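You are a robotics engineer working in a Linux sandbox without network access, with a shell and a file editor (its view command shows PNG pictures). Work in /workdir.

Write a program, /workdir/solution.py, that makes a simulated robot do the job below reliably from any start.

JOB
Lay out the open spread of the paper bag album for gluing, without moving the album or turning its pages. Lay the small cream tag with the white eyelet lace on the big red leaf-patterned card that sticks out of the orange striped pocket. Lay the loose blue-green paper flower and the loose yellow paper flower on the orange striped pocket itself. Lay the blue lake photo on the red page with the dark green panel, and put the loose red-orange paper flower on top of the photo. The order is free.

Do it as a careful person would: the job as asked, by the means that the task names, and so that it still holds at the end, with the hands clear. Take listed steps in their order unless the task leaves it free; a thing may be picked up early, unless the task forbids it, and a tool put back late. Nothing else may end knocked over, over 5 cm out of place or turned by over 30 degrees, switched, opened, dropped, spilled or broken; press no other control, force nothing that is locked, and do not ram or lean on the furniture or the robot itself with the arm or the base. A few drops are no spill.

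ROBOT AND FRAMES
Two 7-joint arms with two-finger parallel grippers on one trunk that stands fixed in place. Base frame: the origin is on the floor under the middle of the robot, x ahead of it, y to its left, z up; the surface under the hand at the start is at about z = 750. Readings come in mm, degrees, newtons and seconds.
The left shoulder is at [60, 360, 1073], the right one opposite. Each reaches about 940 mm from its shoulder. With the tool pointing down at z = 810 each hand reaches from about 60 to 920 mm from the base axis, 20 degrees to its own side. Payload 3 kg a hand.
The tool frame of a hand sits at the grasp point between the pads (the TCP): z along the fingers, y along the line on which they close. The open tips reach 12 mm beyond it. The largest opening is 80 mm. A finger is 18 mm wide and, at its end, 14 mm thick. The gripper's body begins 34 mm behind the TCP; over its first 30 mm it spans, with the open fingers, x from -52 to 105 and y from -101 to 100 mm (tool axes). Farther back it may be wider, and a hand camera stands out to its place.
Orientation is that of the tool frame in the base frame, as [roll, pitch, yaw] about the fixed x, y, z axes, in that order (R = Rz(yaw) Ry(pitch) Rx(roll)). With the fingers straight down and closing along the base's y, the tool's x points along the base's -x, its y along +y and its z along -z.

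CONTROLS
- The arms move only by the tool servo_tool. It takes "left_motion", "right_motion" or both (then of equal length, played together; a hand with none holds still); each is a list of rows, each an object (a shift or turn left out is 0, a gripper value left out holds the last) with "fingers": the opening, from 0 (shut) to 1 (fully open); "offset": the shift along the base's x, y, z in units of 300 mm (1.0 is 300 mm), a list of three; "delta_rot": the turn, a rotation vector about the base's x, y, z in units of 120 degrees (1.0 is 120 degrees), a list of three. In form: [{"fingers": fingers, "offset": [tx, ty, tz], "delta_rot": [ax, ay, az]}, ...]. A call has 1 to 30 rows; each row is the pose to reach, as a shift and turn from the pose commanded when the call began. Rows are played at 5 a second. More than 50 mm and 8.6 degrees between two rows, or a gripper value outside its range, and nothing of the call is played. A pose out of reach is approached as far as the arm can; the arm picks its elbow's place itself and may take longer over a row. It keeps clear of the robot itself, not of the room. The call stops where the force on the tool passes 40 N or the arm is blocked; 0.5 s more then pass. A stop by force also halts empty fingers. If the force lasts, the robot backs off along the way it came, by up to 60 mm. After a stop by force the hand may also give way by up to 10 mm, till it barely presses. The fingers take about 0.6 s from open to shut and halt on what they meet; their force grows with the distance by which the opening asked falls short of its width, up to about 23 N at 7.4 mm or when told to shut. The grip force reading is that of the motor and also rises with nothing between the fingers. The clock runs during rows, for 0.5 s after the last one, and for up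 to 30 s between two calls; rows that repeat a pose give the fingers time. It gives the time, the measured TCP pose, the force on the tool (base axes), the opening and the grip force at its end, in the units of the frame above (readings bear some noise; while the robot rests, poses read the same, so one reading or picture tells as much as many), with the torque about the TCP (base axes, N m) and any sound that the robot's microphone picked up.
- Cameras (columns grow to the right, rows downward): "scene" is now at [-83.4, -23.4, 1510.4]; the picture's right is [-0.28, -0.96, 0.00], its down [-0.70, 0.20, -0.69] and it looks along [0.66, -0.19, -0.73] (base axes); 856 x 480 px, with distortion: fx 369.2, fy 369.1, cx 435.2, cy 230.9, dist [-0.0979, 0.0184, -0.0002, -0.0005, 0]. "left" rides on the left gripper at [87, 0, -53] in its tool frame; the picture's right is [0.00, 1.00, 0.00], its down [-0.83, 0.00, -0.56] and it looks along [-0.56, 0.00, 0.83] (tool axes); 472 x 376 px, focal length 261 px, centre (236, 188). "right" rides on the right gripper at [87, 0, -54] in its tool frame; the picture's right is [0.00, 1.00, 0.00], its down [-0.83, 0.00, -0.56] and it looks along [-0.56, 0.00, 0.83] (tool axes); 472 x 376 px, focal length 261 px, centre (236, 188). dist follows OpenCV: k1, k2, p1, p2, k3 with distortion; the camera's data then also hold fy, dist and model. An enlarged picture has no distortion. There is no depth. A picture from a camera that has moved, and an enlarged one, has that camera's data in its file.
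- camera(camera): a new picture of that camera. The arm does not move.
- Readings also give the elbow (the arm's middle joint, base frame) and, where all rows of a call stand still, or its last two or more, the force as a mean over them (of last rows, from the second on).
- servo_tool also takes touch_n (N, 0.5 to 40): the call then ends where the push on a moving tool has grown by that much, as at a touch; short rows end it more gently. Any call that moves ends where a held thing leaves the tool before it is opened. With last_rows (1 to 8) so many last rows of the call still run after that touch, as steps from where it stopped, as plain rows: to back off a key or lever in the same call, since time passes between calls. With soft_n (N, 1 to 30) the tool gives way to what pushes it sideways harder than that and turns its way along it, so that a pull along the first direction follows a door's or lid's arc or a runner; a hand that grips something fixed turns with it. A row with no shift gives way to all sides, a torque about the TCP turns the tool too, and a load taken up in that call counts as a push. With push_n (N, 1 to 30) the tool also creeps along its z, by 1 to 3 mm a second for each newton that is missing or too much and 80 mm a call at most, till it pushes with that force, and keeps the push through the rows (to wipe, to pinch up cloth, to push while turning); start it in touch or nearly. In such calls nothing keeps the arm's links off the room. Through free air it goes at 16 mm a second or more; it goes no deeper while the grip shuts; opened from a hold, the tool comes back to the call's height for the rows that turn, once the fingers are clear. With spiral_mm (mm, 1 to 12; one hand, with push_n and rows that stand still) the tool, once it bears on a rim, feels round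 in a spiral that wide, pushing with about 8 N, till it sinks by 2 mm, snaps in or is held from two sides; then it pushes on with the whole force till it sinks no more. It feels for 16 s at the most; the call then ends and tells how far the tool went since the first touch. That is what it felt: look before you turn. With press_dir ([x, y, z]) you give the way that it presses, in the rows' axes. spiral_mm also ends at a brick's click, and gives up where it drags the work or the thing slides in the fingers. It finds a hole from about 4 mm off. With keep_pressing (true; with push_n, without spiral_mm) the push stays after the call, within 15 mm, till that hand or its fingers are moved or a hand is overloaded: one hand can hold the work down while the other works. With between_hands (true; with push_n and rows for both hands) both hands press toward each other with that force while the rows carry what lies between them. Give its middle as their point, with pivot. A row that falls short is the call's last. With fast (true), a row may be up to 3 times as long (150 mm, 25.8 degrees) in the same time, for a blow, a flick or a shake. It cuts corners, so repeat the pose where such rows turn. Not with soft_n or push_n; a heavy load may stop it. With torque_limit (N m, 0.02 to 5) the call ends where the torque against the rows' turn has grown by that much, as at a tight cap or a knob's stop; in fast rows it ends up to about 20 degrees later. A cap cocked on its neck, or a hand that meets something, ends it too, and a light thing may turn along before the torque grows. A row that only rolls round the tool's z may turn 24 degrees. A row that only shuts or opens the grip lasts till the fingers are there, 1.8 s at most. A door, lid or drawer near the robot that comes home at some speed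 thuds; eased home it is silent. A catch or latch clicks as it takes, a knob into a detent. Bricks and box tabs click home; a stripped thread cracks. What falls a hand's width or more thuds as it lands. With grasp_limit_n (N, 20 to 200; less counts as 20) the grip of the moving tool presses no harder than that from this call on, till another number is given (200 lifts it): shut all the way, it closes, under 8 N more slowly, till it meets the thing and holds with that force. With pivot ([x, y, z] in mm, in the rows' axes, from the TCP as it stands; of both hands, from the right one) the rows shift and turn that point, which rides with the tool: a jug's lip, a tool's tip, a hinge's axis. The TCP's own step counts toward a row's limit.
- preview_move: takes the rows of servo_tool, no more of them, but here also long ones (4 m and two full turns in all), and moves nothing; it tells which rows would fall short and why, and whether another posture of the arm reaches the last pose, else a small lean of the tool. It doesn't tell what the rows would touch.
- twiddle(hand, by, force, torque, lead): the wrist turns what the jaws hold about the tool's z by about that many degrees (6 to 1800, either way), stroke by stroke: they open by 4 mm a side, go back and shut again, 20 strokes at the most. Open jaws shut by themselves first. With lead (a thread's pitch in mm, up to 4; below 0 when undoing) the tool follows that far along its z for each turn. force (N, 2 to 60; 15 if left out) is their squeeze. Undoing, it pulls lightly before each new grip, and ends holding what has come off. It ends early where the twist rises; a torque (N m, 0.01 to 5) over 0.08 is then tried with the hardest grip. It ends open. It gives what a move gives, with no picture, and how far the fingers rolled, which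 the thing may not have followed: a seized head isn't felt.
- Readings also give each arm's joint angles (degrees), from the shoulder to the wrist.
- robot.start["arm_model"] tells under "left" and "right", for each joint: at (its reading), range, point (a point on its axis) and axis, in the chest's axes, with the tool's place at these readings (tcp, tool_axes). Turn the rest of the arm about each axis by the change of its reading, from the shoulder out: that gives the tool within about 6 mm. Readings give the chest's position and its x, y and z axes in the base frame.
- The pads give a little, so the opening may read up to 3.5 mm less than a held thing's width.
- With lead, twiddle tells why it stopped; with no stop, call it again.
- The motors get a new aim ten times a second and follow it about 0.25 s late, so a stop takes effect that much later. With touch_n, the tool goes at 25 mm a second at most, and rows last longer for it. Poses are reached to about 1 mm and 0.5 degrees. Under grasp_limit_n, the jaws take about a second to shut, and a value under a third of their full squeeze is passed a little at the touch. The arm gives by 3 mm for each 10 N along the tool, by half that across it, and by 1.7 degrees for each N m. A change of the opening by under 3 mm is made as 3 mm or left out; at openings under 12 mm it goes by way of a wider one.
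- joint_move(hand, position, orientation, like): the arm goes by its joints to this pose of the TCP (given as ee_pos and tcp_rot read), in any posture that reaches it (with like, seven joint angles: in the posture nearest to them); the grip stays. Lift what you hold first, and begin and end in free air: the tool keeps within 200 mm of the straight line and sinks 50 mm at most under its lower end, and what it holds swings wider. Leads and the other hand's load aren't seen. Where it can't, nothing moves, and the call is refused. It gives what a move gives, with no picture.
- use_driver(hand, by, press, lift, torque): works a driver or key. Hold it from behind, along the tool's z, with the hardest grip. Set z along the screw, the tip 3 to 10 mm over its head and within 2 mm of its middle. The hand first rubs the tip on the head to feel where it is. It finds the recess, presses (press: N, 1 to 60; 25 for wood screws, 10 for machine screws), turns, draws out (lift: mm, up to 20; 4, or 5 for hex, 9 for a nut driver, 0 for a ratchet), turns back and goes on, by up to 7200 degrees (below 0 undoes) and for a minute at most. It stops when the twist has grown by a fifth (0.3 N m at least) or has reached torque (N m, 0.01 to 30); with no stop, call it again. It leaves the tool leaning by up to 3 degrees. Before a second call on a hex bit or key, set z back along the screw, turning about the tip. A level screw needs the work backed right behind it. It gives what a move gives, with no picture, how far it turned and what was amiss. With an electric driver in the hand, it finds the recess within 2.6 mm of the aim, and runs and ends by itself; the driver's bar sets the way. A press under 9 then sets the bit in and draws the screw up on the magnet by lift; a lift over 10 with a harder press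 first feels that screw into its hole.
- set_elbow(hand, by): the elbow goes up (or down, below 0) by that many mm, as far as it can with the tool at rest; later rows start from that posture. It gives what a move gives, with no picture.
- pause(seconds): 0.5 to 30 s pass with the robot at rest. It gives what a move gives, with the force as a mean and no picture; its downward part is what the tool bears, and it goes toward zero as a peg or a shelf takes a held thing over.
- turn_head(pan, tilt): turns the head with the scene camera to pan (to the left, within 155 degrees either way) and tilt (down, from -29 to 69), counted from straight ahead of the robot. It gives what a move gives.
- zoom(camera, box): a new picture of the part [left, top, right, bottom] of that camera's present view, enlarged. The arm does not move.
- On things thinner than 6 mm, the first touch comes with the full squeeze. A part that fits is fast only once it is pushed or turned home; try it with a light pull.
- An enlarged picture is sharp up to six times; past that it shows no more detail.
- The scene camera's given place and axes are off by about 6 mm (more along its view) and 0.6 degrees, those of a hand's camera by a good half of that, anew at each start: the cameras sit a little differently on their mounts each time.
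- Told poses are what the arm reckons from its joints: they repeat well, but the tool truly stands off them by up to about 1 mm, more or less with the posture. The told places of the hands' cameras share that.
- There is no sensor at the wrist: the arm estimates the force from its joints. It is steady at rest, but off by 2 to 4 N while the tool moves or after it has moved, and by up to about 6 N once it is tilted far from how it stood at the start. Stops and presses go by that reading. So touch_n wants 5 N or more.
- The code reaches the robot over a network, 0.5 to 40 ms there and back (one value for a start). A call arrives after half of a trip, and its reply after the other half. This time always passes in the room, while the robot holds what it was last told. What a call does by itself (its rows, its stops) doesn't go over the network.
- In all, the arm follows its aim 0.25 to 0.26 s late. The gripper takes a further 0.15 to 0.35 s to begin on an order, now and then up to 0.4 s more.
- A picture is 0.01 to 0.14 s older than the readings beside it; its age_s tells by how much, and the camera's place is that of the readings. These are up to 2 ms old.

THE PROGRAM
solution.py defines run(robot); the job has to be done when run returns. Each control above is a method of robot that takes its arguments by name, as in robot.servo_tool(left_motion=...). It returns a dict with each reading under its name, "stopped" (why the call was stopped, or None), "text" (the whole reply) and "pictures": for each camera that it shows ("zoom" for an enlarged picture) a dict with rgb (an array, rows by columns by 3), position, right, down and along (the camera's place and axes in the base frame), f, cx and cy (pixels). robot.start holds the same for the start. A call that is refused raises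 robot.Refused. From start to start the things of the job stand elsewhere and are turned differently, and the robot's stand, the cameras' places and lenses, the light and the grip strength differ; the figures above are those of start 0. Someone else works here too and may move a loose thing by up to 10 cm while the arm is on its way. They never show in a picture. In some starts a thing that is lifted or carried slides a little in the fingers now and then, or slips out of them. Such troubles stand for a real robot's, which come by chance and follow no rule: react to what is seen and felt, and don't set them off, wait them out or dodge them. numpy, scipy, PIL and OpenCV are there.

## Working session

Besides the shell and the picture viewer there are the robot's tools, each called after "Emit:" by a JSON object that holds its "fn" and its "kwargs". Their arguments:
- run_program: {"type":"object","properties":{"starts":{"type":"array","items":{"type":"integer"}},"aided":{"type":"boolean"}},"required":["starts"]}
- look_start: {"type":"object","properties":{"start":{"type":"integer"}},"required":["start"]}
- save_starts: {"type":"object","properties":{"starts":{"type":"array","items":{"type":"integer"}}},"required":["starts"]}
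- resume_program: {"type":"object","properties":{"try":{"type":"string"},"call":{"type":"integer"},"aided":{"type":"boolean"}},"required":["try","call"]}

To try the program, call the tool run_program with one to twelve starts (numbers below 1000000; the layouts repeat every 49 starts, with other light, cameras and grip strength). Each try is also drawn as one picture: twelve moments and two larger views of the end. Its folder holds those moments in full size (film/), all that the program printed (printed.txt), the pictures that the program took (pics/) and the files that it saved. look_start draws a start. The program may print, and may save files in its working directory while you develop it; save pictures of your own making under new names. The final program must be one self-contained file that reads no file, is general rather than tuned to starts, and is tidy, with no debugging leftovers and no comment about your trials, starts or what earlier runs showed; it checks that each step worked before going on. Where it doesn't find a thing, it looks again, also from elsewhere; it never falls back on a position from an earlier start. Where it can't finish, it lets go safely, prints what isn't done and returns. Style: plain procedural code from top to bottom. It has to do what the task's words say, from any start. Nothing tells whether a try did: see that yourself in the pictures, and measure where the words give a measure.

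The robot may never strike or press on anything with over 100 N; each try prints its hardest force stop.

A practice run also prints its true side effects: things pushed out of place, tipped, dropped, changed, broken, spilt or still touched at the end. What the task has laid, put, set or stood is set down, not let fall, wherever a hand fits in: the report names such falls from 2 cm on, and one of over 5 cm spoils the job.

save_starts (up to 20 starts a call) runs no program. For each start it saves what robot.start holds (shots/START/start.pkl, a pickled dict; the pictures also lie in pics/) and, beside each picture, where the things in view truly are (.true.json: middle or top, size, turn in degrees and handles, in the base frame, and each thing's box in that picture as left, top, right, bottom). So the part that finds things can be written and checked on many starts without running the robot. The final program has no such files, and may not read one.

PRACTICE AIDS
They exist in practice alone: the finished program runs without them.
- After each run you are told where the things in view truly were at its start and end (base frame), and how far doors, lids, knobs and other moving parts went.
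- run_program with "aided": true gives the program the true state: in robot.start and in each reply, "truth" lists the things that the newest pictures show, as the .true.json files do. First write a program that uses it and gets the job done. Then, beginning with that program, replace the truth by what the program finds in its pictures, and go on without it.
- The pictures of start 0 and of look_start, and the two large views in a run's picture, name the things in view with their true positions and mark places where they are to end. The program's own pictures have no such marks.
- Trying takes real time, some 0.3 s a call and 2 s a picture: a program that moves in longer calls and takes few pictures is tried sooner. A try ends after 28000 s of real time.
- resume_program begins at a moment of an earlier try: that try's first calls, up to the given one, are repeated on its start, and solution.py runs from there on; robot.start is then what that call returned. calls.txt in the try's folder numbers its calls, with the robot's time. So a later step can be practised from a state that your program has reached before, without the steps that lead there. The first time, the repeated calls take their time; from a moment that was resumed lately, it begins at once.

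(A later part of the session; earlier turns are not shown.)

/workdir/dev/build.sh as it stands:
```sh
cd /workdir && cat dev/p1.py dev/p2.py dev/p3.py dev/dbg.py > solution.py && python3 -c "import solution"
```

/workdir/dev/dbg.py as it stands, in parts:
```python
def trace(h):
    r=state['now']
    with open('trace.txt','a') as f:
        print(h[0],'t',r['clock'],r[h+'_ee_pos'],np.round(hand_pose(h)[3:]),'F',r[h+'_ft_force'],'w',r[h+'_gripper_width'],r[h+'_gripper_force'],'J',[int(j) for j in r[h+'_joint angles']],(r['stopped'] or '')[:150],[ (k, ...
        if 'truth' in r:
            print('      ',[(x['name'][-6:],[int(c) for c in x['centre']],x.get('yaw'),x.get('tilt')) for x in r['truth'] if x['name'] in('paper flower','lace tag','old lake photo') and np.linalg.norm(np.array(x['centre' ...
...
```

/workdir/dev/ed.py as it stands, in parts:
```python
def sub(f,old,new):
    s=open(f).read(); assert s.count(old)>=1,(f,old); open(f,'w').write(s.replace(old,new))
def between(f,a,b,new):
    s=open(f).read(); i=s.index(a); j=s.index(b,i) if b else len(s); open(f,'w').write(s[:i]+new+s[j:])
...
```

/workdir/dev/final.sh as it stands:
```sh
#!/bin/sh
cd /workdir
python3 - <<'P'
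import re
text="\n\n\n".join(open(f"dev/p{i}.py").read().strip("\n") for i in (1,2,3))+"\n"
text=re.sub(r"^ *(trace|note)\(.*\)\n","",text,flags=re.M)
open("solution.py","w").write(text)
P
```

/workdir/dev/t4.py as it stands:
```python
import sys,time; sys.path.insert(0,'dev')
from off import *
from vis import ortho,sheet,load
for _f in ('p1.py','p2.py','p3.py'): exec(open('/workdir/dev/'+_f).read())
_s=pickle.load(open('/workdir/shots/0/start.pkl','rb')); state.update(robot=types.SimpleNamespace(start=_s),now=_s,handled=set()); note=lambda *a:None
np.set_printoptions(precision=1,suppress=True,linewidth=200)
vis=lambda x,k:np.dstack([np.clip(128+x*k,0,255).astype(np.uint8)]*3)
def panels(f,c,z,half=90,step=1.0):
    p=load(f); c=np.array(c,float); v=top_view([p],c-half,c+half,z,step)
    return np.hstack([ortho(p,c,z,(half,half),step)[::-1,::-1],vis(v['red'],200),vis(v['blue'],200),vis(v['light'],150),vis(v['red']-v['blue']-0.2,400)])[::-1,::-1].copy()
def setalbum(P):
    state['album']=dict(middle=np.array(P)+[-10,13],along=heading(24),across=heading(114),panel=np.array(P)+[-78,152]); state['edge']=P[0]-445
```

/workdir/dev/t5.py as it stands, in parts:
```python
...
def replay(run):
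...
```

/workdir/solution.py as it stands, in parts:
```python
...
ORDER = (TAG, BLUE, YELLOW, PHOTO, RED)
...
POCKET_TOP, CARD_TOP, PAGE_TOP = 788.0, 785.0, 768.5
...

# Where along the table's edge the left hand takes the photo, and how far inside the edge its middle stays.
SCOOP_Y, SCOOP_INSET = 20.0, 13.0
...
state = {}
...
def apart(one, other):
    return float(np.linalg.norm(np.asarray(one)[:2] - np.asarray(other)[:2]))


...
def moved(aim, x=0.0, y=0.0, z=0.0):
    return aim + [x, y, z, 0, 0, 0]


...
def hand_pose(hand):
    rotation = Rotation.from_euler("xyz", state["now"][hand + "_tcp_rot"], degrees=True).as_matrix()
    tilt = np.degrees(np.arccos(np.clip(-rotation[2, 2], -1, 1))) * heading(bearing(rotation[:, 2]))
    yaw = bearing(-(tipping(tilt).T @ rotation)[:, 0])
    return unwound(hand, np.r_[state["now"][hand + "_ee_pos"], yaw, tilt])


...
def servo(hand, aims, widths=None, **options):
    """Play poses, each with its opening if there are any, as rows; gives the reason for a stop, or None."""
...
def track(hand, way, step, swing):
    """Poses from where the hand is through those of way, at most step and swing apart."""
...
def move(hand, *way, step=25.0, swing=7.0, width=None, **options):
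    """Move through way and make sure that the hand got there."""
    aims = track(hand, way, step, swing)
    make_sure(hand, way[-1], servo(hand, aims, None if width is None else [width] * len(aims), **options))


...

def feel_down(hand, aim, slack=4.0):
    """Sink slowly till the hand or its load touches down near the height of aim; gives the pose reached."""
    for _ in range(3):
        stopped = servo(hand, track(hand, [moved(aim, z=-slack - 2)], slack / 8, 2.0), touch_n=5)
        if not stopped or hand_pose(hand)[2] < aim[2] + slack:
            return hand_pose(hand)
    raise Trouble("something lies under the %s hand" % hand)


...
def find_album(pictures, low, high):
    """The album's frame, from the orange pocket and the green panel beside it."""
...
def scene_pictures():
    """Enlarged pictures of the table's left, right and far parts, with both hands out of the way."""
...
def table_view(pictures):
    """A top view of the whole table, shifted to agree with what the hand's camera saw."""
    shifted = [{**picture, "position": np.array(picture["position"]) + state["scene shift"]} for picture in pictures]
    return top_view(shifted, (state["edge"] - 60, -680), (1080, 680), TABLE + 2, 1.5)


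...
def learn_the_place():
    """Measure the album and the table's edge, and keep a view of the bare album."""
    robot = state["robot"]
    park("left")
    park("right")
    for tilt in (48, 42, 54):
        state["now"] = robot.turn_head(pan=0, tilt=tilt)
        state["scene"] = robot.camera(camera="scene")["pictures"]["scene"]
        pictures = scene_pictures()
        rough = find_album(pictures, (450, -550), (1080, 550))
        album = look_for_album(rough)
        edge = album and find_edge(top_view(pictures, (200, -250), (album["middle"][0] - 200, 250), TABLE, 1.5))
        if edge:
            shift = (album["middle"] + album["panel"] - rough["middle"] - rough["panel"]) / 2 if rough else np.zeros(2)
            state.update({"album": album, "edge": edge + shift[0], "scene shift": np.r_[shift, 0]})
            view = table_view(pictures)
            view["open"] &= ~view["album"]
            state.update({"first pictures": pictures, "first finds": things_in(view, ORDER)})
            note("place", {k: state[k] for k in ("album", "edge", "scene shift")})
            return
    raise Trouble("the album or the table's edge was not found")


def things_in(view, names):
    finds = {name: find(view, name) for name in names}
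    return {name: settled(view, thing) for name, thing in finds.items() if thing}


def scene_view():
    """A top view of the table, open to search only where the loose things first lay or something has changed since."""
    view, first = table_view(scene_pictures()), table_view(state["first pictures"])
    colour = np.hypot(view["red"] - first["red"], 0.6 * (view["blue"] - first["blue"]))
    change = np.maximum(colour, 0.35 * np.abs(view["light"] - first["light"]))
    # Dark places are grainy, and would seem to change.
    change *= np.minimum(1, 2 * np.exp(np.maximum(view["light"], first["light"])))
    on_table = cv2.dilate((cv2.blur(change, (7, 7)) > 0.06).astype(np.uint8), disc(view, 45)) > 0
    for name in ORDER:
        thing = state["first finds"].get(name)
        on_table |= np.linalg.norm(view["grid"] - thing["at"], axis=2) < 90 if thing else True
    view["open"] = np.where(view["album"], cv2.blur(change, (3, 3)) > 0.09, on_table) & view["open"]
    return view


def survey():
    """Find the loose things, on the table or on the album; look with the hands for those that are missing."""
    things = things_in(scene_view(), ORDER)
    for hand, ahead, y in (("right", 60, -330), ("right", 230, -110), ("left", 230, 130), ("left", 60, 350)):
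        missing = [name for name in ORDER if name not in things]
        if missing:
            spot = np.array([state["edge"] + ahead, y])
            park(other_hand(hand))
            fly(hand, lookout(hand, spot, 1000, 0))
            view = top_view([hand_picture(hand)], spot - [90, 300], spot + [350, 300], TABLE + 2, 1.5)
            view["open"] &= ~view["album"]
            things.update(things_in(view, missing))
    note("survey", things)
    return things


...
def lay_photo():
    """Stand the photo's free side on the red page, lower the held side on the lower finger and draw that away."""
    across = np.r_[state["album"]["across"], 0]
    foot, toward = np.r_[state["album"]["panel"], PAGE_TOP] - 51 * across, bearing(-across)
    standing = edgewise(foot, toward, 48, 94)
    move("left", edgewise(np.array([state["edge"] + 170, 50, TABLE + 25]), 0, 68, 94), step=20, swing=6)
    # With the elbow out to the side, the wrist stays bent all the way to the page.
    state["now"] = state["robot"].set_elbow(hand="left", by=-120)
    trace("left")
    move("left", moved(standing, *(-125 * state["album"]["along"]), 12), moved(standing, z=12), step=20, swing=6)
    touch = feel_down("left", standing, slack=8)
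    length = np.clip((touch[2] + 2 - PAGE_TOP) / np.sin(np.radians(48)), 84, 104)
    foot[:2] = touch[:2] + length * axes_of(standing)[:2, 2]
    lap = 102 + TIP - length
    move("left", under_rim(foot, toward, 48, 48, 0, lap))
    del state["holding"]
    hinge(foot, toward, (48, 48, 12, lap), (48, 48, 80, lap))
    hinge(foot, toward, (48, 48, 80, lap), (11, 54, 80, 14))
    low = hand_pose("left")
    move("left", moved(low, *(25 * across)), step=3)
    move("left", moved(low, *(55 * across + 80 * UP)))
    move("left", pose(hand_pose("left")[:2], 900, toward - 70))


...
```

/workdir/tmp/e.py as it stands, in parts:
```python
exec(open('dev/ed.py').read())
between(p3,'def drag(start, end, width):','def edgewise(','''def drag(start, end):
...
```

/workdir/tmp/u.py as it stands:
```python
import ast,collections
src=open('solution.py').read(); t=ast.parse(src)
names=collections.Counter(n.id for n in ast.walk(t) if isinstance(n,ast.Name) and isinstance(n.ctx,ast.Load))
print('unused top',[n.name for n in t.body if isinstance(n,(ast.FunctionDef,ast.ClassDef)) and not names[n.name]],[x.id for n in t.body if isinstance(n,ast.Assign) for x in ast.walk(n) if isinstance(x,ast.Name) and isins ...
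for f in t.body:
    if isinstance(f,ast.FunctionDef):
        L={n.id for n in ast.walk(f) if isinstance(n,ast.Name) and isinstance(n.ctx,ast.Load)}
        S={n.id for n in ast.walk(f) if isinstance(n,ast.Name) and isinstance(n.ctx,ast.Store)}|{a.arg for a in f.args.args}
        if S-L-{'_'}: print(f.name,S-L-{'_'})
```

View /workdir/runs/032_start127/film.png

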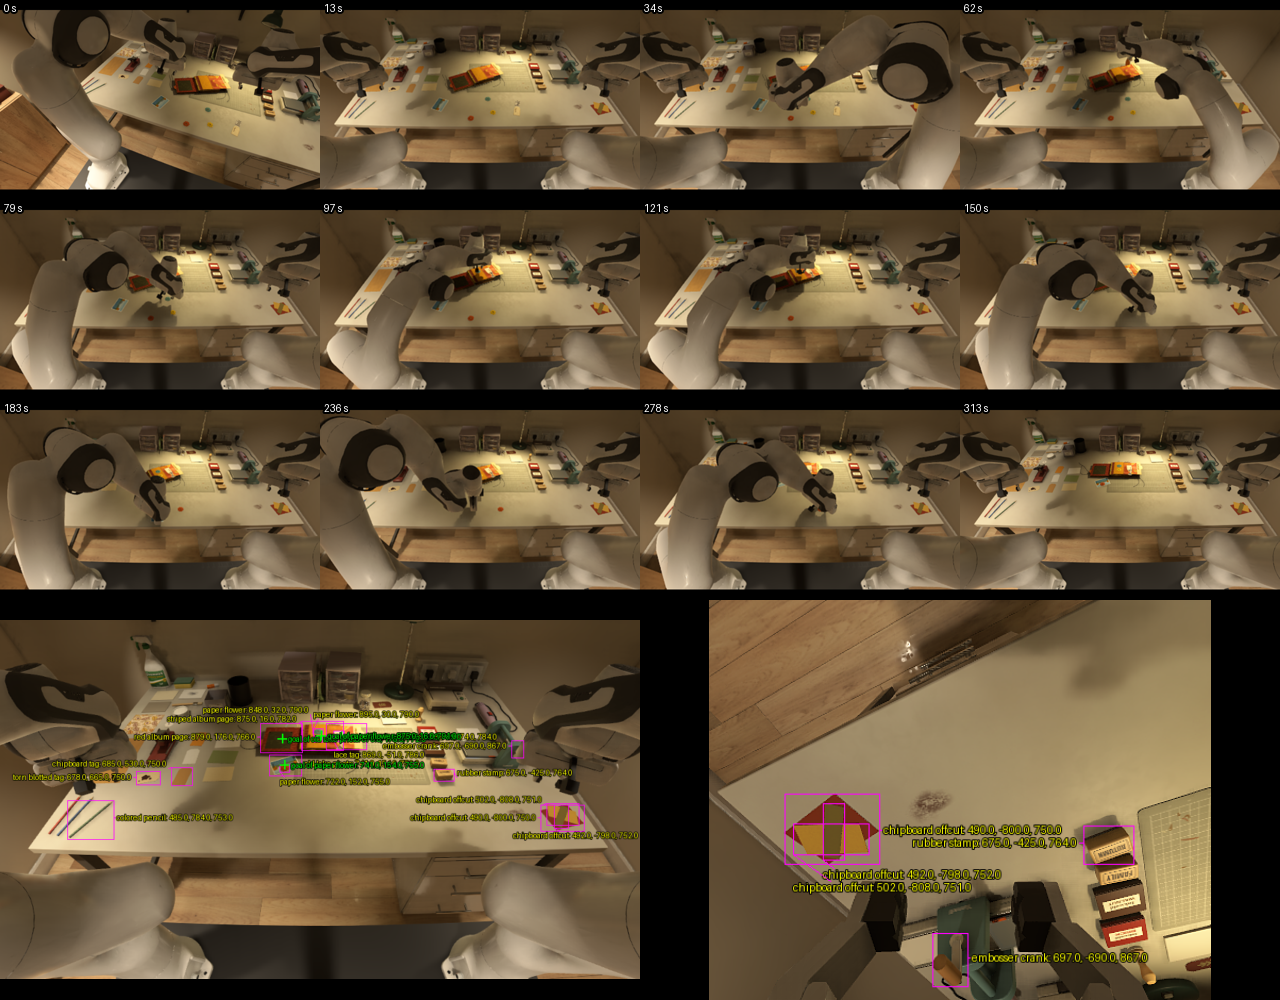

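```bash
cd /workdir; cat dev/dbg.py; grep -n "look {photo:None}" -A 14 runs/031_start127/trace.txt | tail -16 | cut -c1-300; tail -30 runs/032_start127/calls.txt | cut -c1-200; ls runs/032_start127/pics | tail -40
```

```text
def trace(h):
    r=state['now']
    with open('trace.txt','a') as f:
        print(h[0],'t',r['clock'],r[h+'_ee_pos'],np.round(hand_pose(h)[3:]),'F',r[h+'_ft_force'],'w',r[h+'_gripper_width'],r[h+'_gripper_force'],'J',[int(j) for j in r[h+'_joint angles']],(r['stopped'] or '')[:150],[ (k,v) for k,v in r.items() if 'sound' in k or 'hear' in k or 'short' in k] or '',file=f)
        if 'truth' in r:
            print('      ',[(x['name'][-6:],[int(c) for c in x['centre']],x.get('yaw'),x.get('tilt')) for x in r['truth'] if x['name'] in('paper flower','lace tag','old lake photo') and np.linalg.norm(np.array(x['centre'])-r[h+'_ee_pos'])<130],file=f)
def note(what,x):
    def fmt(v):
        if isinstance(v,dict): return '{'+' '.join(f'{k}:{fmt(u)}' for k,u in v.items())+'}'
        if isinstance(v,list): return fmt(v[0])
        if isinstance(v,(np.ndarray,float,np.floating)): return str(np.round(np.array(v,float),1 if np.ndim(v) else 2))
        return str(v)
    with open('trace.txt','a') as f: print('##',what,fmt(x),file=f)
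225:## look {photo:None}
226-l t 245.3 [501.6, 50.2, 862.1] [-90.  22.   0.] F [0.8, 0.2, -1.4] w 0.4 37.4 J [37, 16, -4, 136, -50, 13, -9]  
227-       [(' photo', [518, 51, 820], -180.0, 68)]
228-l t 247.9 [501.8, 49.4, 861.9] [-90.  22.   0.] F [1.8, 0.6, -0.5] w 0.4 37.7 J [-39, 57, 77, 132, -97, 60, 7]  
229-       [(' photo', [518, 50, 820], -180.0, 68)]
230-l t 253.5 [728.7, 181.7, 850.3] [-156.   17.  -38.] F [-0.3, 0.1, -1.3] w 0.4 38.1 J [-53, 84, 71, 104, -67, 32, -120]  
231-       [(' photo', [741, 154, 816], 113.0, 48)]
232-l t 257.0 [729.3, 182.5, 839.3] [-157.   17.  -39.] F [1.4, 0.7, 2.2] w 0.4 38.0 J [-52, 82, 68, 104, -64, 28, -122] stopped in row 15 (left hand): the force on the tool changed by as much as was asked; the commanded pose now lies on the row's line, as far along as t 
233-       [(' photo', [742, 154, 806], 113.0, 47)]
234-l t 257.8 [729.3, 181.5, 840.8] [-156.   17.  -38.] F [1.1, 0.7, 0.9] w 0.4 37.4 J [-51, 82, 69, 103, -64, 29, -122]  
235-       [(' photo', [741, 153, 807], 113.0, 48)]
236-l t 261.9 [741.0, 154.9, 868.1] [-156.   17.  -38.] F [0.0, 0.9, -0.5] w 80.0 0.1 J [-48, 80, 70, 101, -63, 30, -119]  
237-       [(' photo', [742, 151, 806], 114.0, 47)]
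238-l t 265.7 [729.5, 183.8, 809.9] [-157.   15.  -33.] F [1.3, 0.8, 1.0] w 80.0 0.0 J [-48, 80, 65, 101, -66, 30, -120]  
239-       [(' photo', [737, 162, 775], 113.0, 6)]
170 292.0 s servo_tool
171 293.9 s servo_tool
172 294.9 s servo_tool
173 296.0 s servo_tool
174 297.1 s servo_tool
175 299.6 s joint_move
176 299.7 s zoom
177 299.7 s zoom
178 299.8 s zoom
179 301.5 s zoom
180 301.5 s zoom
181 301.6 s zoom
182 303.3 s zoom
183 303.3 s zoom
184 303.4 s zoom
185 305.1 s zoom
186 305.2 s zoom
187 305.2 s zoom
188 307.0 s zoom
189 307.0 s zoom
190 307.1 s zoom
191 308.8 s zoom
192 308.8 s zoom
193 308.9 s zoom
194 310.6 s zoom
195 310.6 s zoom
196 310.7 s zoom
197 312.4 s zoom
198 312.4 s zoom
199 312.5 s zoom
212_zoom.json
212_zoom.png
213_zoom.json
213_zoom.png
214_zoom.json
214_zoom.png
215_zoom.json
215_zoom.png
216_zoom.json
216_zoom.png
217_zoom.json
217_zoom.png
218_zoom.json
218_zoom.png
219_zoom.json
219_zoom.png
220_zoom.json
220_zoom.png
221_zoom.json
221_zoom.png
222_zoom.json
222_zoom.png
223_zoom.json
223_zoom.png
224_zoom.json
224_zoom.png
225_zoom.json
225_zoom.png
226_zoom.json
226_zoom.png
228_zoom.json
228_zoom.png
229_zoom.json
229_zoom.png
230_zoom.json
230_zoom.png
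231_zoom.json
231_zoom.png
232_zoom.json
232_zoom.png
```

View /workdir/runs/032_start127/film/09_236s.png

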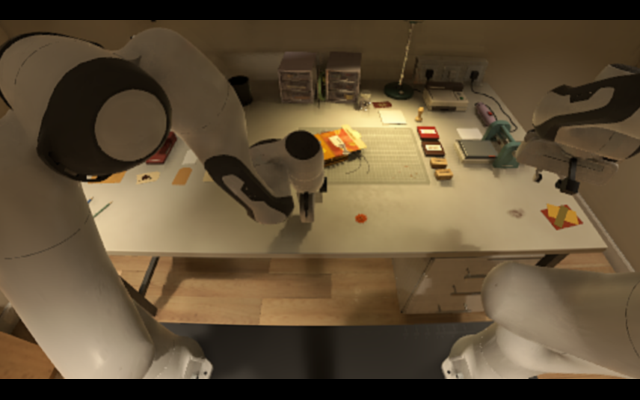

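```bash
cd /workdir; cat dev/ed.py; cat > tmp/e40.py <<'EOF'
exec(open('dev/ed.py').read())
sub(p1,'''def feel_down(hand, aim, slack=4.0):
    """Sink slowly till the hand or its load touches down near the height of aim; gives the pose reached."""
    for _ in range(3):
        stopped = servo(hand, track(hand, [moved(aim, z=-slack - 2)], slack / 8, 2.0), touch_n=5)
        if not stopped or hand_pose(hand)[2] < aim[2] + slack:
''','''def feel_down(hand, aim, above=4.0, below=6.0, step=0.5):
    """Sink slowly till the hand or its load touches down near the height of aim; gives the pose reached."""
    for _ in range(3):
        stopped = servo(hand, track(hand, [moved(aim, z=-below)], step, 2.0), touch_n=5)
        if not stopped or hand_pose(hand)[2] < aim[2] + above:
''')
sub(p3,'''    move("left", moved(standing, *(-125 * state["album"]["along"]), 12), moved(standing, z=12), step=20, swing=6)
    touch = feel_down("left", standing, slack=8)
    length = np.clip((touch[2] + 2 - PAGE_TOP) / np.sin(np.radians(48)), 84, 104)
''','''    # The photo clears the album even if it has slid to the very fingertips.
    move("left", moved(standing, *(-125 * state["album"]["along"]), 28), moved(standing, z=28), step=20, swing=6)
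    move("left", moved(standing, z=17), step=4)
    touch = feel_down("left", standing, above=16, below=10, step=1)
    length = np.clip((touch[2] + 2 - PAGE_TOP) / np.sin(np.radians(48)), 84, 110)
''')
sub(p2,'''def scene_view():
    """A top view of the table, open to search only where the loose things first lay or something has changed since."""
    view, first = table_view(scene_pictures()), table_view(state["first pictures"])
''','''def follow_album(pictures):
    """Go by the album's new place if the scene camera shows that it has been moved."""
    seen = find_album(pictures, *ALBUM_AREA)
    if seen:
        seen.update({part: seen[part] + state["scene shift"][:2] for part in ("middle", "panel")})
        if max(apart(seen[part], state["album"][part]) for part in ("middle", "panel")) > 18:
            print("The album has been moved.")
            state["album"] = seen


def scene_view(pictures):
    """A top view of the table, open to search only where the loose things first lay or something has changed since."""
    view, first = table_view(pictures), table_view(state["first pictures"])
''')
sub(p2,'''    things = things_in(scene_view(), ORDER)
''','''    pictures = scene_pictures()
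    follow_album(pictures)
    things = things_in(scene_view(pictures), ORDER)
''')
sub(p2,'rough = find_album(pictures, (450, -550), (1080, 550))','rough = find_album(pictures, *ALBUM_AREA)')
sub(p1,'''# Where along the table's edge''','''# The corners of the part of the table that is searched for the album.
ALBUM_AREA = ((450, -550), (1080, 550))

# Where along the table's edge''')
EOF
python3 tmp/e40.py; sh dev/build.sh; grep -n "slack" solution.py; cat dev/t16.py | head -60
```

```text
def sub(f,old,new):
    s=open(f).read(); assert s.count(old)>=1,(f,old); open(f,'w').write(s.replace(old,new))
def between(f,a,b,new):
    s=open(f).read(); i=s.index(a); j=s.index(b,i) if b else len(s); open(f,'w').write(s[:i]+new+s[j:])
p1,p2,p3='/workdir/dev/p1.py','/workdir/dev/p2.py','/workdir/dev/p3.py'
348:def best_fit(found, size, slack):
349:    fitting = [one for one in found if np.all(np.abs(one["size"] - size) < slack) and one["filled"] > 0.6]
# compare tag finds of all surveys offline with what the run itself noted
exec(open('/workdir/dev/t5.py').read().split("if __name__")[0])
import os
def show(t): return t and f"{np.round(t['at'])} y{t['yaw']:.0f} s{t['score']:.0f} on{t['on']:.0f}"
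for run in sorted(os.listdir('runs')):
    if run<sys.argv[1] or not os.path.exists(f'runs/{run}/trace.txt'): continue
    try: state['handled']=set(); G=replay(run)
    except Exception: continue
    S=[l for l in open(f'runs/{run}/trace.txt') if l.startswith('## survey')]
    out=[]
    for k,(g,l) in enumerate(zip(G[len(G)-len(S):],S)):
        state['handled']={TAG} if k and 'start98' not in run else set()
        t=things_in(survey_view(g),[TAG]).get(TAG)
        m=re.search(r'tag:\{at:\[([^\]]*)\]',l); ref=m and np.array([float(x) for x in m.group(1).split()])
        if t is None or ref is None or apart(t['at'],ref)>8: out.append(f"{k}: {show(t)} was {ref}")
    print(run,len(S),out or '')
```

```bash
cd /workdir; cat dev/t5.py | head -70; ls runs | wc -l; du -sh runs
```

```text
exec(open('/workdir/dev/t4.py').read())
import glob,re
def replay(run):
    d=f'runs/{run}/pics/'
    fs=sorted(glob.glob(d+'*zoom*.png'))
    line=[l for l in open(f'runs/{run}/trace.txt') if l.startswith('## place')][0]
    A=[np.array([float(x) for x in m.split()]) for m in re.findall(r'\[([^\]]*)\]',line)]
    ac=(A[3]-A[0]); ac=heading(114)
    state['album']=dict(middle=A[0],across=ac,along=heading(24),panel=A[3]); state['scene shift']=A[4]; state['edge']=float(re.search(r'edge:([\d.]+)',line).group(1))
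    groups=[[load(f) for f in fs[i:i+3]] for i in range(0,len(fs),3)]
    v=table_view(groups[0]); v['open']=v['seen']&~album_outline(v)
    state['first pictures']=groups[0]; state['first finds']=things_in(v,ORDER)
    return groups
def survey_view(g):
    global scene_pictures
    scene_pictures=lambda:g
    return scene_view()
def crop(v,c,h):
    g=v['grid']; m=(np.abs(g[...,0]-c[0])<h)&(np.abs(g[...,1]-c[1])<h)
    r=np.flatnonzero(m.any(1)); c=np.flatnonzero(m.any(0)); return np.s_[r[0]:r[-1],c[0]:c[-1]]
if __name__=='__main__':
    G=replay(sys.argv[1]); ims=[]
    for k in eval(sys.argv[2]):
        v=survey_view(G[k])
        print(k,{n:(t['at'],t['on'],round(float(t.get('score',0)),2),t.get('size')) for n,t in things_in(v,ORDER).items()})
        S=crop(v,eval(sys.argv[3]),130)
        ims.append(np.hstack([vis(v['light'][S],150),vis((v['red']-v['blue']+.15*v['light'])[S],300),vis(v['open'][S]*1.0,100)])[::-1,::-1].copy())
    sheet(ims,1,'tmp/s.png',1000)
103
2.1G	runs
```

```bash
cd /workdir; sed -i 's/    global scene_pictures\n//; s/return scene_view()/return scene_view(g)/' dev/t5.py; cat > dev/t17.py <<'EOF'
exec(open('/workdir/dev/t5.py').read().split("if __name__")[0])
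import os,time
from multiprocessing import Pool
def one(run):
    try: state['handled']=set(); G=replay(run)
    except Exception as e: return run,'x'
    out=[]
    for g in G[:10]:
        t=time.time()
        s=find_album(g,*ALBUM_AREA)
        out.append(None if s is None else round(max(apart(s[p]+state['scene shift'][:2],state['album'][p]) for p in ('middle','panel'))))
    return run,out,round(time.time()-t,2)
runs=[r for r in sorted(os.listdir('runs')) if r>='025' and os.path.exists(f'runs/{r}/trace.txt')]
cv2.setNumThreads(1)
with Pool(os.cpu_count()) as p:
    for r in p.imap(one,runs): print(*r)
EOF
nproc; time python3 dev/t17.py
```

```text
2
025_start52 [2, 2, 2, 2, 2, 2, 2, None, None] 0.29
025_start61 [2, 2, 2, 2, 2, None, None, None] 0.28
025_start71 [2, 2, 2, 2, 2, 2, 2, None, None] 0.29
025_start78 [2, 2, 1, 1, 2, 2, None, None] 0.28
026_start19 [3, 3, 3, 3, 3, 3, 3, 3, 3, 3] 0.3
026_start6 [2, 3, 2, 2] 0.29
027_start19 [3, 3, 3, 3, 3, 3, 3, 3, 3, 2] 0.29
027_start6 [3, 3, 3, 3, 3, 5, 4, 5, 5, 4] 0.29
028_start100 [1, 1, 1, 1, 1, None, None] 0.29
028_start102 [1, 1, 2, 2, 2, 2, None, None] 0.29
028_start104 [2, 2, 3, 3, 2, 2, None, None] 0.3
028_start105 [2, 2, 3, 3, 2, None, None, None] 0.28
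028_start107 [0, 1, 1, 1, 3, None, None] 0.29
028_start109 [2, 2, 2, 3, 2, 3, None, None] 0.28
028_start98 [20, 20, 20, 20, 20, 20, None, None, None, None] 0.29
028_start99 [3, 3, 3, 2, 3, 3, 3, None, None] 0.29
029_start110 [1, 2, 2, 2, 2, None, None] 0.28
029_start111 [1, 1, 1, 1, 1, None, None] 0.28
029_start112 [1, 1, 1, 1, 3, None, None] 0.31
029_start113 [3, 3, 3, 3, 3, None, None] 0.36
029_start114 [1, 1, 1, 1, 1, None, None] 0.3
029_start115 [1, 1, 1, 2, 2, None, None] 0.3
029_start116 [1, 1, 2, 3, 3, 2, 2, None, None, None] 0.32
029_start98 [2, 2, 2, 2, 2, None, None, None, None] 0.28
030_start116 [2, 3, 2, 2, 1, None, None] 0.31
030_start117 [2, 3, 3, 2, 3, 2, None, None, None] 0.33
030_start118 [1, 1, 1, 1, 1, 1, None, None] 0.3
030_start119 [1, 2, 1, 2, 1, None, None] 0.29
030_start121 [2, 2, 2, 2, 2, 2, None, None] 0.29
030_start122 [2, 2, 2, 2, 3, 2, None, None] 0.29
030_start123 [3, 3, 3, 3, 3, None, None] 0.27
030_start98 [2, 2, 2, 2, 2, 2, None, None] 0.3
031_start124 [2, 2, 2, 2, 2, None, None] 0.33
031_start125 [2, 2, 2, 2, 2, 2, None, None] 0.29
031_start126 [2, 1, 2, 2, 2, None, None] 0.29
031_start127 [3, 3, 3, 3, 2, 2, 3, None, None] 0.29
031_start148 [1, 1, 1, 1, 1, 1, None, None] 0.3
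031_start150 [2, 2, 2, 2, 2, 2, 2, 3, None, None] 0.3
032_start127 [3, 3, 3, 2, 3, 3, 141, 141, 141, 141] 0.29
032_start149 [2, 2, 2, 2, 2, None, None] 0.28
032_start151 [0, 0, 0, 1, 0, 0, None, None] 0.29
032_start153 [1, 2, 2, 2, 2, 2, None, None] 0.3
032_start154 [4, 4, 4, 4, 4, None, None] 0.29
032_start155 [2, 3, 3, 2, 3, None, None] 0.29
real	1m13.937s
user	2m10.727s
sys	0m9.191s
```

```bash
cd /workdir; grep -h "^## place\|^## album" runs/028_start98/trace.txt runs/029_start98/trace.txt; grep -h "^## place" runs/0[23]*/trace.txt | sed 's/.*scene shift://' | sort | tr '\n' ' '
```

```text
## place {album:{middle:[797.4 -73.2] across:[-0.4  0.9] along:[0.9 0.4] panel:[729.5  65.8]} edge:362.75 scene shift:[0. 0. 0.]}
## album {middle:[799.1 -71.9] across:[-0.4  0.9] along:[0.9 0.4] panel:[731.3  67. ]}
## place {album:{middle:[797.1 -73. ] across:[-0.4  0.9] along:[0.9 0.4] panel:[729.   66.2]} edge:355.24 scene shift:[ -7.5 -17.2   0. ]}
## album {middle:[799.1 -72. ] across:[-0.4  0.9] along:[0.9 0.4] panel:[731.   67.2]}
[  2.9 -13.4   0. ]} [  8.5 -12.4   0. ]} [  8.8 -10.8   0. ]} [ -1.5 -11.3   0. ]} [ -3.8 -12.4   0. ]} [ -5.2 -15.7   0. ]} [ -7.5 -17.2   0. ]} [ -7.7 -16.8   0. ]} [ -8.9 -10.9   0. ]} [ 0.2 -2.4  0. ]} [ 0.3 -1.   0. ]} [ 0.3 -1.6  0. ]} [ 1.6 -1.8  0. ]} [ 5.5 -9.4  0. ]} [ 5.9 -8.5  0. ]} [ 8.3 -8.3  0. ]} [ 9.6 14.3  0. ]} [-0.3  5.2  0. ]} [-1. -7.  0.]} [-11. -14.   0.]} [-11.6   1.5   0. ]} [-11.6   3.7   0. ]} [-11.9  -1.8   0. ]} [-12.2  13.2   0. ]} [-12.8  -6.8   0. ]} [-13.5   8.4   0. ]} [-13.6  10.3   0. ]} [-15.3  -4.5   0. ]} [-16.    5.4   0. ]} [-19.7   1.7   0. ]} [-2.6  8.3  0. ]} [-2.8 -2.2  0. ]} [-20.1   0.8   0. ]} [-20.6 -11.7   0. ]} [-20.8  -4.8   0. ]} [-23.4  -6.1   0. ]} [-26.9  -3.3   0. ]} [-3.1 -6.2  0. ]} [-3.3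  2.9  0. ]} [-3.4  3.1  0. ]} [-34.3   6.3   0. ]} [-34.5   6.2   0. ]} [-34.6   6.7   0. ]} [-6.7 -4.2  0. ]} [-6.8 -2.9  0. ]} [-7.4  0.1  0. ]} [-7.9 -6.2  0. ]} [-8.7 10.3  0. ]} [-9.6  4.6  0. ]} [0. 0. 0.]} [0.2 1.2 0. ]} [1.  0.1 0. ]} [11.2  2.4  0. ]} [11.3 -6.2  0. ]} [11.3 10.5  0. ]} [12.2 -4.2  0. ]} [13.1 -4.   0. ]} [13.6  0.3  0. ]} [13.8  2.3  0. ]} [19.1  1.   0. ]} [3.7 2.4 0. ]} [4.1 0.9 0. ]} [4.7 3.8 0. ]} [4.8 3.3 0. ]} [6.3 0.7 0. ]} [6.5 0.9 0. ]} [8.5 3.9 0. ]} 
```

```bash
cd /workdir; cat > tmp/e41.py <<'EOF'
exec(open('dev/ed.py').read())
between(p2,'def follow_album','def scene_view','''def follow_album(pictures):
    """Go by the album's new place if the scene camera shows that it has been moved."""
    before, seen, parts = state["album in scene"], find_album(pictures, *ALBUM_AREA), ("middle", "panel")
    if before and seen and max(apart(seen[part], before[part]) for part in parts) > 15:
        print("The album has been moved.")
        state["album in scene"] = seen
        state["album"] = {**seen, **{part: seen[part] + state["scene shift"][:2] for part in parts}}


''')
sub(p2,'''            state.update({"first pictures": pictures, "first finds": things_in(view, ORDER)})
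''','''            state.update({"first pictures": pictures, "first finds": things_in(view, ORDER), "album in scene": rough})
''')
EOF
python3 tmp/e41.py; sh dev/final.sh; awk 'length>120' solution.py; python3 tmp/u.py; sh dev/build.sh; python3 -c "import solution"
```

```text
unused top ['run'] []
```

Emit:
{"fn": "run_program", "kwargs": {"starts": [127,156,157,158], "aided": true}}

```text
start 127: the program ran to its end; ended at 294 s after 173 calls; force stops 0; side effects: none; picture: runs/033_start127/film.png
truly, at the start (base frame, mm): paper flower middle [577.0, -31.0, 752.0], turned -82.0 degrees; striped album page middle [810.0, 17.0, 782.0], turned to -0.0 degrees (shut 0.0, open 180.0); lace tag middle [480.0, -215.0, 751.0], turned -14.0 degrees; floral pull-out card middle [854.0, -62.0, 784.0], turned -66.0 degrees; old lake photo middle [531.0, 283.0, 750.0], turned 161.0 degrees; red album page middle [744.0, 163.0, 766.0], turned to 180.5 degrees (shut 0.0, open 180.0); paper flower middle [467.0, -61.0, 752.0], turned 51.0 degrees; paper flower middle [423.0, 76.0, 752.0], turned -137.0 degrees; eyelet lace middle [532.0, -226.0, 754.0], its own corners [[504.0, -233.0, 759.0], [552.0, -248.0, 754.0], [563.0, -220.0, 755.0], [510.0, -203.0, 757.0]], 72% lying open; journal card middle [735.0, 179.0, 766.0], turned 114.0 degrees; album tie middle [743.0, 281.0, 752.0]; chipboard card middle [695.0, 395.0, 750.0], turned -87.0 degrees; album cover middle [742.0, 163.0, 756.0], turned to 180.5 degrees (shut 0.0, open 180.0); album tie middle [762.0, 273.0, 752.0]; chipboard card middle [790.0, 400.0, 750.0], turned -94.0 degrees; album tie middle [759.0, -107.0, 753.0]
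truly, at the end (base frame, mm): paper flower middle [824.0, 39.0, 790.0], turned -47.0 degrees; striped album page middle [810.0, 17.0, 782.0], turned to -0.0 degrees (shut 0.0, open 180.0); lace tag middle [838.0, -48.0, 786.0], turned -167.0 degrees; floral pull-out card middle [854.0, -61.0, 784.0], turned -66.0 degrees; old lake photo middle [740.0, 160.0, 769.0], turned 113.0 degrees; red album page middle [744.0, 163.0, 766.0], turned to 180.5 degrees (shut 0.0, open 180.0); paper flower middle [780.0, 21.0, 790.0], turned 108.0 degrees; paper flower middle [739.0, 163.0, 772.0], turned -113.0 degrees; embosser crank middle [697.0, -690.0, 867.0], turned to 0.0 degrees (shut 0.0, open 1800.0); colored pencil middle [485.0, 784.0, 753.0], turned -117.0 degrees; chipboard offcut middle [492.0, -798.0, 752.0], turned -42.0 degrees; chipboard offcut middle [490.0, -800.0, 750.0], turned -78.0 degrees; rubber stamp middle [675.0, -425.0, 764.0], turned -84.0 degrees; chipboard offcut middle [502.0, -808.0, 751.0], turned -112.0 degrees; chipboard tag middle [685.0, 530.0, 750.0], turned -2.0 degrees; torn blotted tag middle [678.0, 665.0, 750.0], turned -76.0 degrees
truly, parts that move: striped album page turns from 0 (shut) to 180 (open) degrees: -0 at the start, -0 to -0 on the way, -0 at the end; red album page turns from 0 (shut) to 180 (open) degrees: 180.5 at the start, 180.5 to 180.5 on the way, 180.5 at the end; album cover turns from 0 (shut) to 180 (open) degrees: 180.5 at the start, 180.4 to 180.5 on the way, 180.5 at the end; embosser crank turns from 0 (shut) to 1800 (open) degrees: 0 at the start, 0 to 0 on the way, 0 at the end; olive album page turns from 0 (shut) to 180 (open) degrees: -0 at the start, -0 to -0 on the way, -0 at the end; brown album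 page turns from 0 (shut) to 180 (open) degrees: -0 at the start, -0 to -0 on the way, -0 at the end
All five things lie in their places.

start 156: the program ran to its end; ended at 261 s after 146 calls; force stops 0; side effects: none; picture: runs/033_start156/film.png
truly, at the start (base frame, mm): paper flower middle [448.0, -27.0, 752.0], turned -25.0 degrees; striped album page middle [860.0, 17.0, 782.0], turned to -0.0 degrees (shut 0.0, open 180.0); lace tag middle [516.0, -218.0, 751.0], turned -95.0 degrees; floral pull-out card middle [904.0, -61.0, 784.0], turned -66.0 degrees; old lake photo middle [507.0, 451.0, 750.0], turned -127.0 degrees; red album page middle [794.0, 163.0, 766.0], turned to 180.5 degrees (shut 0.0, open 180.0); paper flower middle [548.0, 69.0, 752.0], turned 123.0 degrees; paper flower middle [653.0, 199.0, 752.0], turned 162.0 degrees; eyelet lace middle [513.0, -272.0, 754.0], its own corners [[502.0, -244.0, 759.0], [494.0, -294.0, 754.0], [523.0, -301.0, 755.0], [531.0, -246.0, 757.0]], 72% lying open; chipboard card middle [745.0, 395.0, 750.0], turned -87.0 degrees; album tie middle [793.0, 281.0, 752.0]; journal card middle [785.0, 180.0, 766.0], turned 114.0 degrees; album tie middle [812.0, 274.0, 752.0]; album tie middle [809.0, -107.0, 753.0]; album cover middle [792.0, 163.0, 756.0], turned to 180.5 degrees (shut 0.0, open 180.0); album tie middle [828.0, -130.0, 753.0]
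truly, at the end (base frame, mm): paper flower middle [845.0, 25.0, 790.0], turned 19.0 degrees; striped album page middle [860.0, 17.0, 782.0], turned to -0.0 degrees (shut 0.0, open 180.0); lace tag middle [872.0, -67.0, 785.0], turned -160.0 degrees; floral pull-out card middle [903.0, -61.0, 784.0], turned -66.0 degrees; old lake photo middle [789.0, 162.0, 769.0], turned 114.0 degrees; red album page middle [794.0, 163.0, 766.0], turned to 180.5 degrees (shut 0.0, open 180.0); paper flower middle [799.0, 5.0, 790.0], turned 152.0 degrees; paper flower middle [789.0, 163.0, 772.0], turned 176.0 degrees; colored pencil middle [535.0, 784.0, 753.0], turned -117.0 degrees; chipboard offcut middle [542.0, -798.0, 752.0], turned -42.0 degrees; chipboard offcut middle [540.0, -800.0, 750.0], turned -78.0 degrees; embosser crank middle [748.0, -690.0, 867.0], turned to 0.0 degrees (shut 0.0, open 1800.0); chipboard offcut middle [552.0, -808.0, 751.0], turned -112.0 degrees; rubber stamp middle [725.0, -425.0, 764.0], turned -84.0 degrees; chipboard tag middle [735.0, 530.0, 750.0], turned -2.0 degrees; colored pencil middle [548.0, 851.0, 753.0], turned -103.0 degrees
truly, parts that move: striped album page turns from 0 (shut) to 180 (open) degrees: -0 at the start, -0 to -0 on the way, -0 at the end; red album page turns from 0 (shut) to 180 (open) degrees: 180.5 at the start, 180.5 to 180.5 on the way, 180.5 at the end; album cover turns from 0 (shut) to 180 (open) degrees: 180.5 at the start, 179.8 to 180.5 on the way, 180.5 at the end; olive album page turns from 0 (shut) to 180 (open) degrees: -0 at the start, -0 to -0 on the way, -0 at the end; embosser crank turns from 0 (shut) to 1800 (open) degrees: 0 at the start, 0 to 0 on the way, 0 at the end; brown album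 page turns from 0 (shut) to 180 (open) degrees: -0 at the start, -0 to -0 on the way, -0 at the end
All five things lie in their places.

start 157: the program ran to its end; ended at 245 s after 147 calls; force stops 0; side effects: none; picture: runs/033_start157/film.png
truly, at the start (base frame, mm): paper flower middle [513.0, 209.0, 752.0], turned -11.0 degrees; striped album page middle [810.0, -33.0, 782.0], turned to -0.0 degrees (shut 0.0, open 180.0); lace tag middle [554.0, -298.0, 751.0], turned -76.0 degrees; floral pull-out card middle [854.0, -112.0, 784.0], turned -66.0 degrees; old lake photo middle [461.0, 60.0, 750.0], turned -167.0 degrees; red album page middle [744.0, 113.0, 766.0], turned to 180.5 degrees (shut 0.0, open 180.0); paper flower middle [562.0, -177.0, 752.0], turned 52.0 degrees; paper flower middle [451.0, -106.0, 752.0], turned -111.0 degrees; journal card middle [735.0, 129.0, 766.0], turned 114.0 degrees; album tie middle [743.0, 231.0, 752.0]; chipboard card middle [695.0, 345.0, 750.0], turned -87.0 degrees; album tie middle [762.0, 223.0, 752.0]; album cover middle [742.0, 113.0, 756.0], turned to 180.5 degrees (shut 0.0, open 180.0); eyelet lace middle [569.0, -350.0, 754.0], its own corners [[549.0, -327.0, 759.0], [558.0, -377.0, 754.0], [588.0, -374.0, 755.0], [578.0, -319.0, 757.0]], 72% lying open; chipboard card middle [790.0, 350.0, 750.0], turned -94.0 degrees; chipboard tag middle [685.0, 480.0, 750.0], turned -2.0 degrees
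truly, at the end (base frame, mm): paper flower middle [820.0, -11.0, 790.0], turned -38.0 degrees; striped album page middle [810.0, -33.0, 782.0], turned to -0.0 degrees (shut 0.0, open 180.0); lace tag middle [838.0, -99.0, 786.0], turned -158.0 degrees; floral pull-out card middle [854.0, -111.0, 784.0], turned -66.0 degrees; old lake photo middle [734.0, 107.0, 769.0], turned 114.0 degrees; red album page middle [743.0, 113.0, 766.0], turned to 180.5 degrees (shut 0.0, open 180.0); paper flower middle [774.0, -32.0, 790.0], turned 59.0 degrees; paper flower middle [727.0, 109.0, 772.0], turned -62.0 degrees; colored pencil middle [485.0, 734.0, 753.0], turned -117.0 degrees; rubber stamp middle [675.0, -475.0, 764.0], turned -84.0 degrees; colored pencil middle [498.0, 801.0, 753.0], turned -103.0 degrees; embosser crank middle [697.0, -740.0, 867.0], turned to 0.0 degrees (shut 0.0, open 1800.0); torn blotted tag middle [678.0, 615.0, 750.0], turned -76.0 degrees; chipboard tag middle [685.0, 480.0, 750.0], turned -2.0 degrees; colored pencil middle [506.0, 844.0, 753.0], turned -97.0 degrees; chipboard offcut middle [492.0, -848.0, 752.0], turned -42.0 degrees
truly, parts that move: striped album page turns from 0 (shut) to 180 (open) degrees: -0 at the start, -0 to -0 on the way, -0 at the end; red album page turns from 0 (shut) to 180 (open) degrees: 180.5 at the start, 180.5 to 180.5 on the way, 180.5 at the end; album cover turns from 0 (shut) to 180 (open) degrees: 180.5 at the start, 179.7 to 180.5 on the way, 180.5 at the end; embosser crank turns from 0 (shut) to 1800 (open) degrees: 0 at the start, 0 to 0 on the way, 0 at the end; olive album page turns from 0 (shut) to 180 (open) degrees: -0 at the start, -0 to -0 on the way, -0 at the end; brown album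 page turns from 0 (shut) to 180 (open) degrees: -0 at the start, -0 to -0 on the way, -0 at the end
All five things lie in their places.

start 158: the program ran to its end; ended at 305 s after 185 calls; force stops 0; side effects: none; picture: runs/033_start158/film.png
truly, at the start (base frame, mm): paper flower middle [566.0, 281.0, 752.0], turned 140.0 degrees; striped album page middle [760.0, 17.0, 782.0], turned to -0.0 degrees (shut 0.0, open 180.0); lace tag middle [358.0, -388.0, 751.0], turned 114.0 degrees; floral pull-out card middle [804.0, -61.0, 784.0], turned -66.0 degrees; old lake photo middle [524.0, 380.0, 750.0], turned 3.0 degrees; red album page middle [694.0, 163.0, 766.0], turned to 180.5 degrees (shut 0.0, open 180.0); paper flower middle [437.0, -98.0, 752.0], turned -141.0 degrees; paper flower middle [484.0, 167.0, 752.0], turned -106.0 degrees; chipboard card middle [645.0, 395.0, 750.0], turned -87.0 degrees; album tie middle [693.0, 281.0, 752.0]; album tie middle [712.0, 274.0, 752.0]; journal card middle [685.0, 180.0, 766.0], turned 114.0 degrees; chipboard card middle [740.0, 400.0, 750.0], turned -94.0 degrees; album cover middle [692.0, 163.0, 756.0], turned to 180.5 degrees (shut 0.0, open 180.0); chipboard tag middle [635.0, 530.0, 750.0], turned -2.0 degrees; album tie middle [709.0, -107.0, 753.0]
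truly, at the end (base frame, mm): paper flower middle [779.0, 37.0, 790.0], turned 139.0 degrees; striped album page middle [760.0, 17.0, 782.0], turned to -0.0 degrees (shut 0.0, open 180.0); lace tag middle [795.0, -64.0, 785.0], turned -172.0 degrees; floral pull-out card middle [804.0, -61.0, 784.0], turned -66.0 degrees; old lake photo middle [687.0, 161.0, 769.0], turned -67.0 degrees; red album page middle [694.0, 163.0, 766.0], turned to 180.5 degrees (shut 0.0, open 180.0); paper flower middle [733.0, 19.0, 790.0], turned -151.0 degrees; paper flower middle [689.0, 161.0, 772.0], turned -72.0 degrees; embosser crank middle [648.0, -690.0, 867.0], turned to 0.0 degrees (shut 0.0, open 1800.0); chipboard tag middle [635.0, 530.0, 750.0], turned -2.0 degrees; rubber stamp middle [625.0, -425.0, 764.0], turned -84.0 degrees; colored pencil middle [435.0, 784.0, 753.0], turned -117.0 degrees; chipboard offcut middle [442.0, -798.0, 752.0], turned -42.0 degrees; torn blotted tag middle [628.0, 665.0, 750.0], turned -76.0 degrees; chipboard offcut middle [440.0, -800.0, 750.0], turned -78.0 degrees; chipboard offcut middle [452.0, -808.0, 751.0], turned -112.0 degrees
truly, parts that move: striped album page turns from 0 (shut) to 180 (open) degrees: -0 at the start, -0 to -0 on the way, -0 at the end; red album page turns from 0 (shut) to 180 (open) degrees: 180.5 at the start, 180.5 to 180.5 on the way, 180.5 at the end; album cover turns from 0 (shut) to 180 (open) degrees: 180.5 at the start, 180 to 180.5 on the way, 180.5 at the end; embosser crank turns from 0 (shut) to 1800 (open) degrees: 0 at the start, 0 to 0 on the way, 0 at the end; olive album page turns from 0 (shut) to 180 (open) degrees: -0 at the start, -0 to -0 on the way, -0 at the end; brown album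 page turns from 0 (shut) to 180 (open) degrees: -0 at the start, -0 to -0 on the way, -0 at the end; embosser pressure plate turns from 0 (shut) to 105 (open) degrees: -0 at the start, -0 to -0 on the way, -0 at the end; embosser bed slides from 0 (shut) to 188 (open) mm: 0 at the start, 0 to 0 on the way, 0 at the end
yellow flower: it slipped out of the fingers
All five things lie in their places.
```

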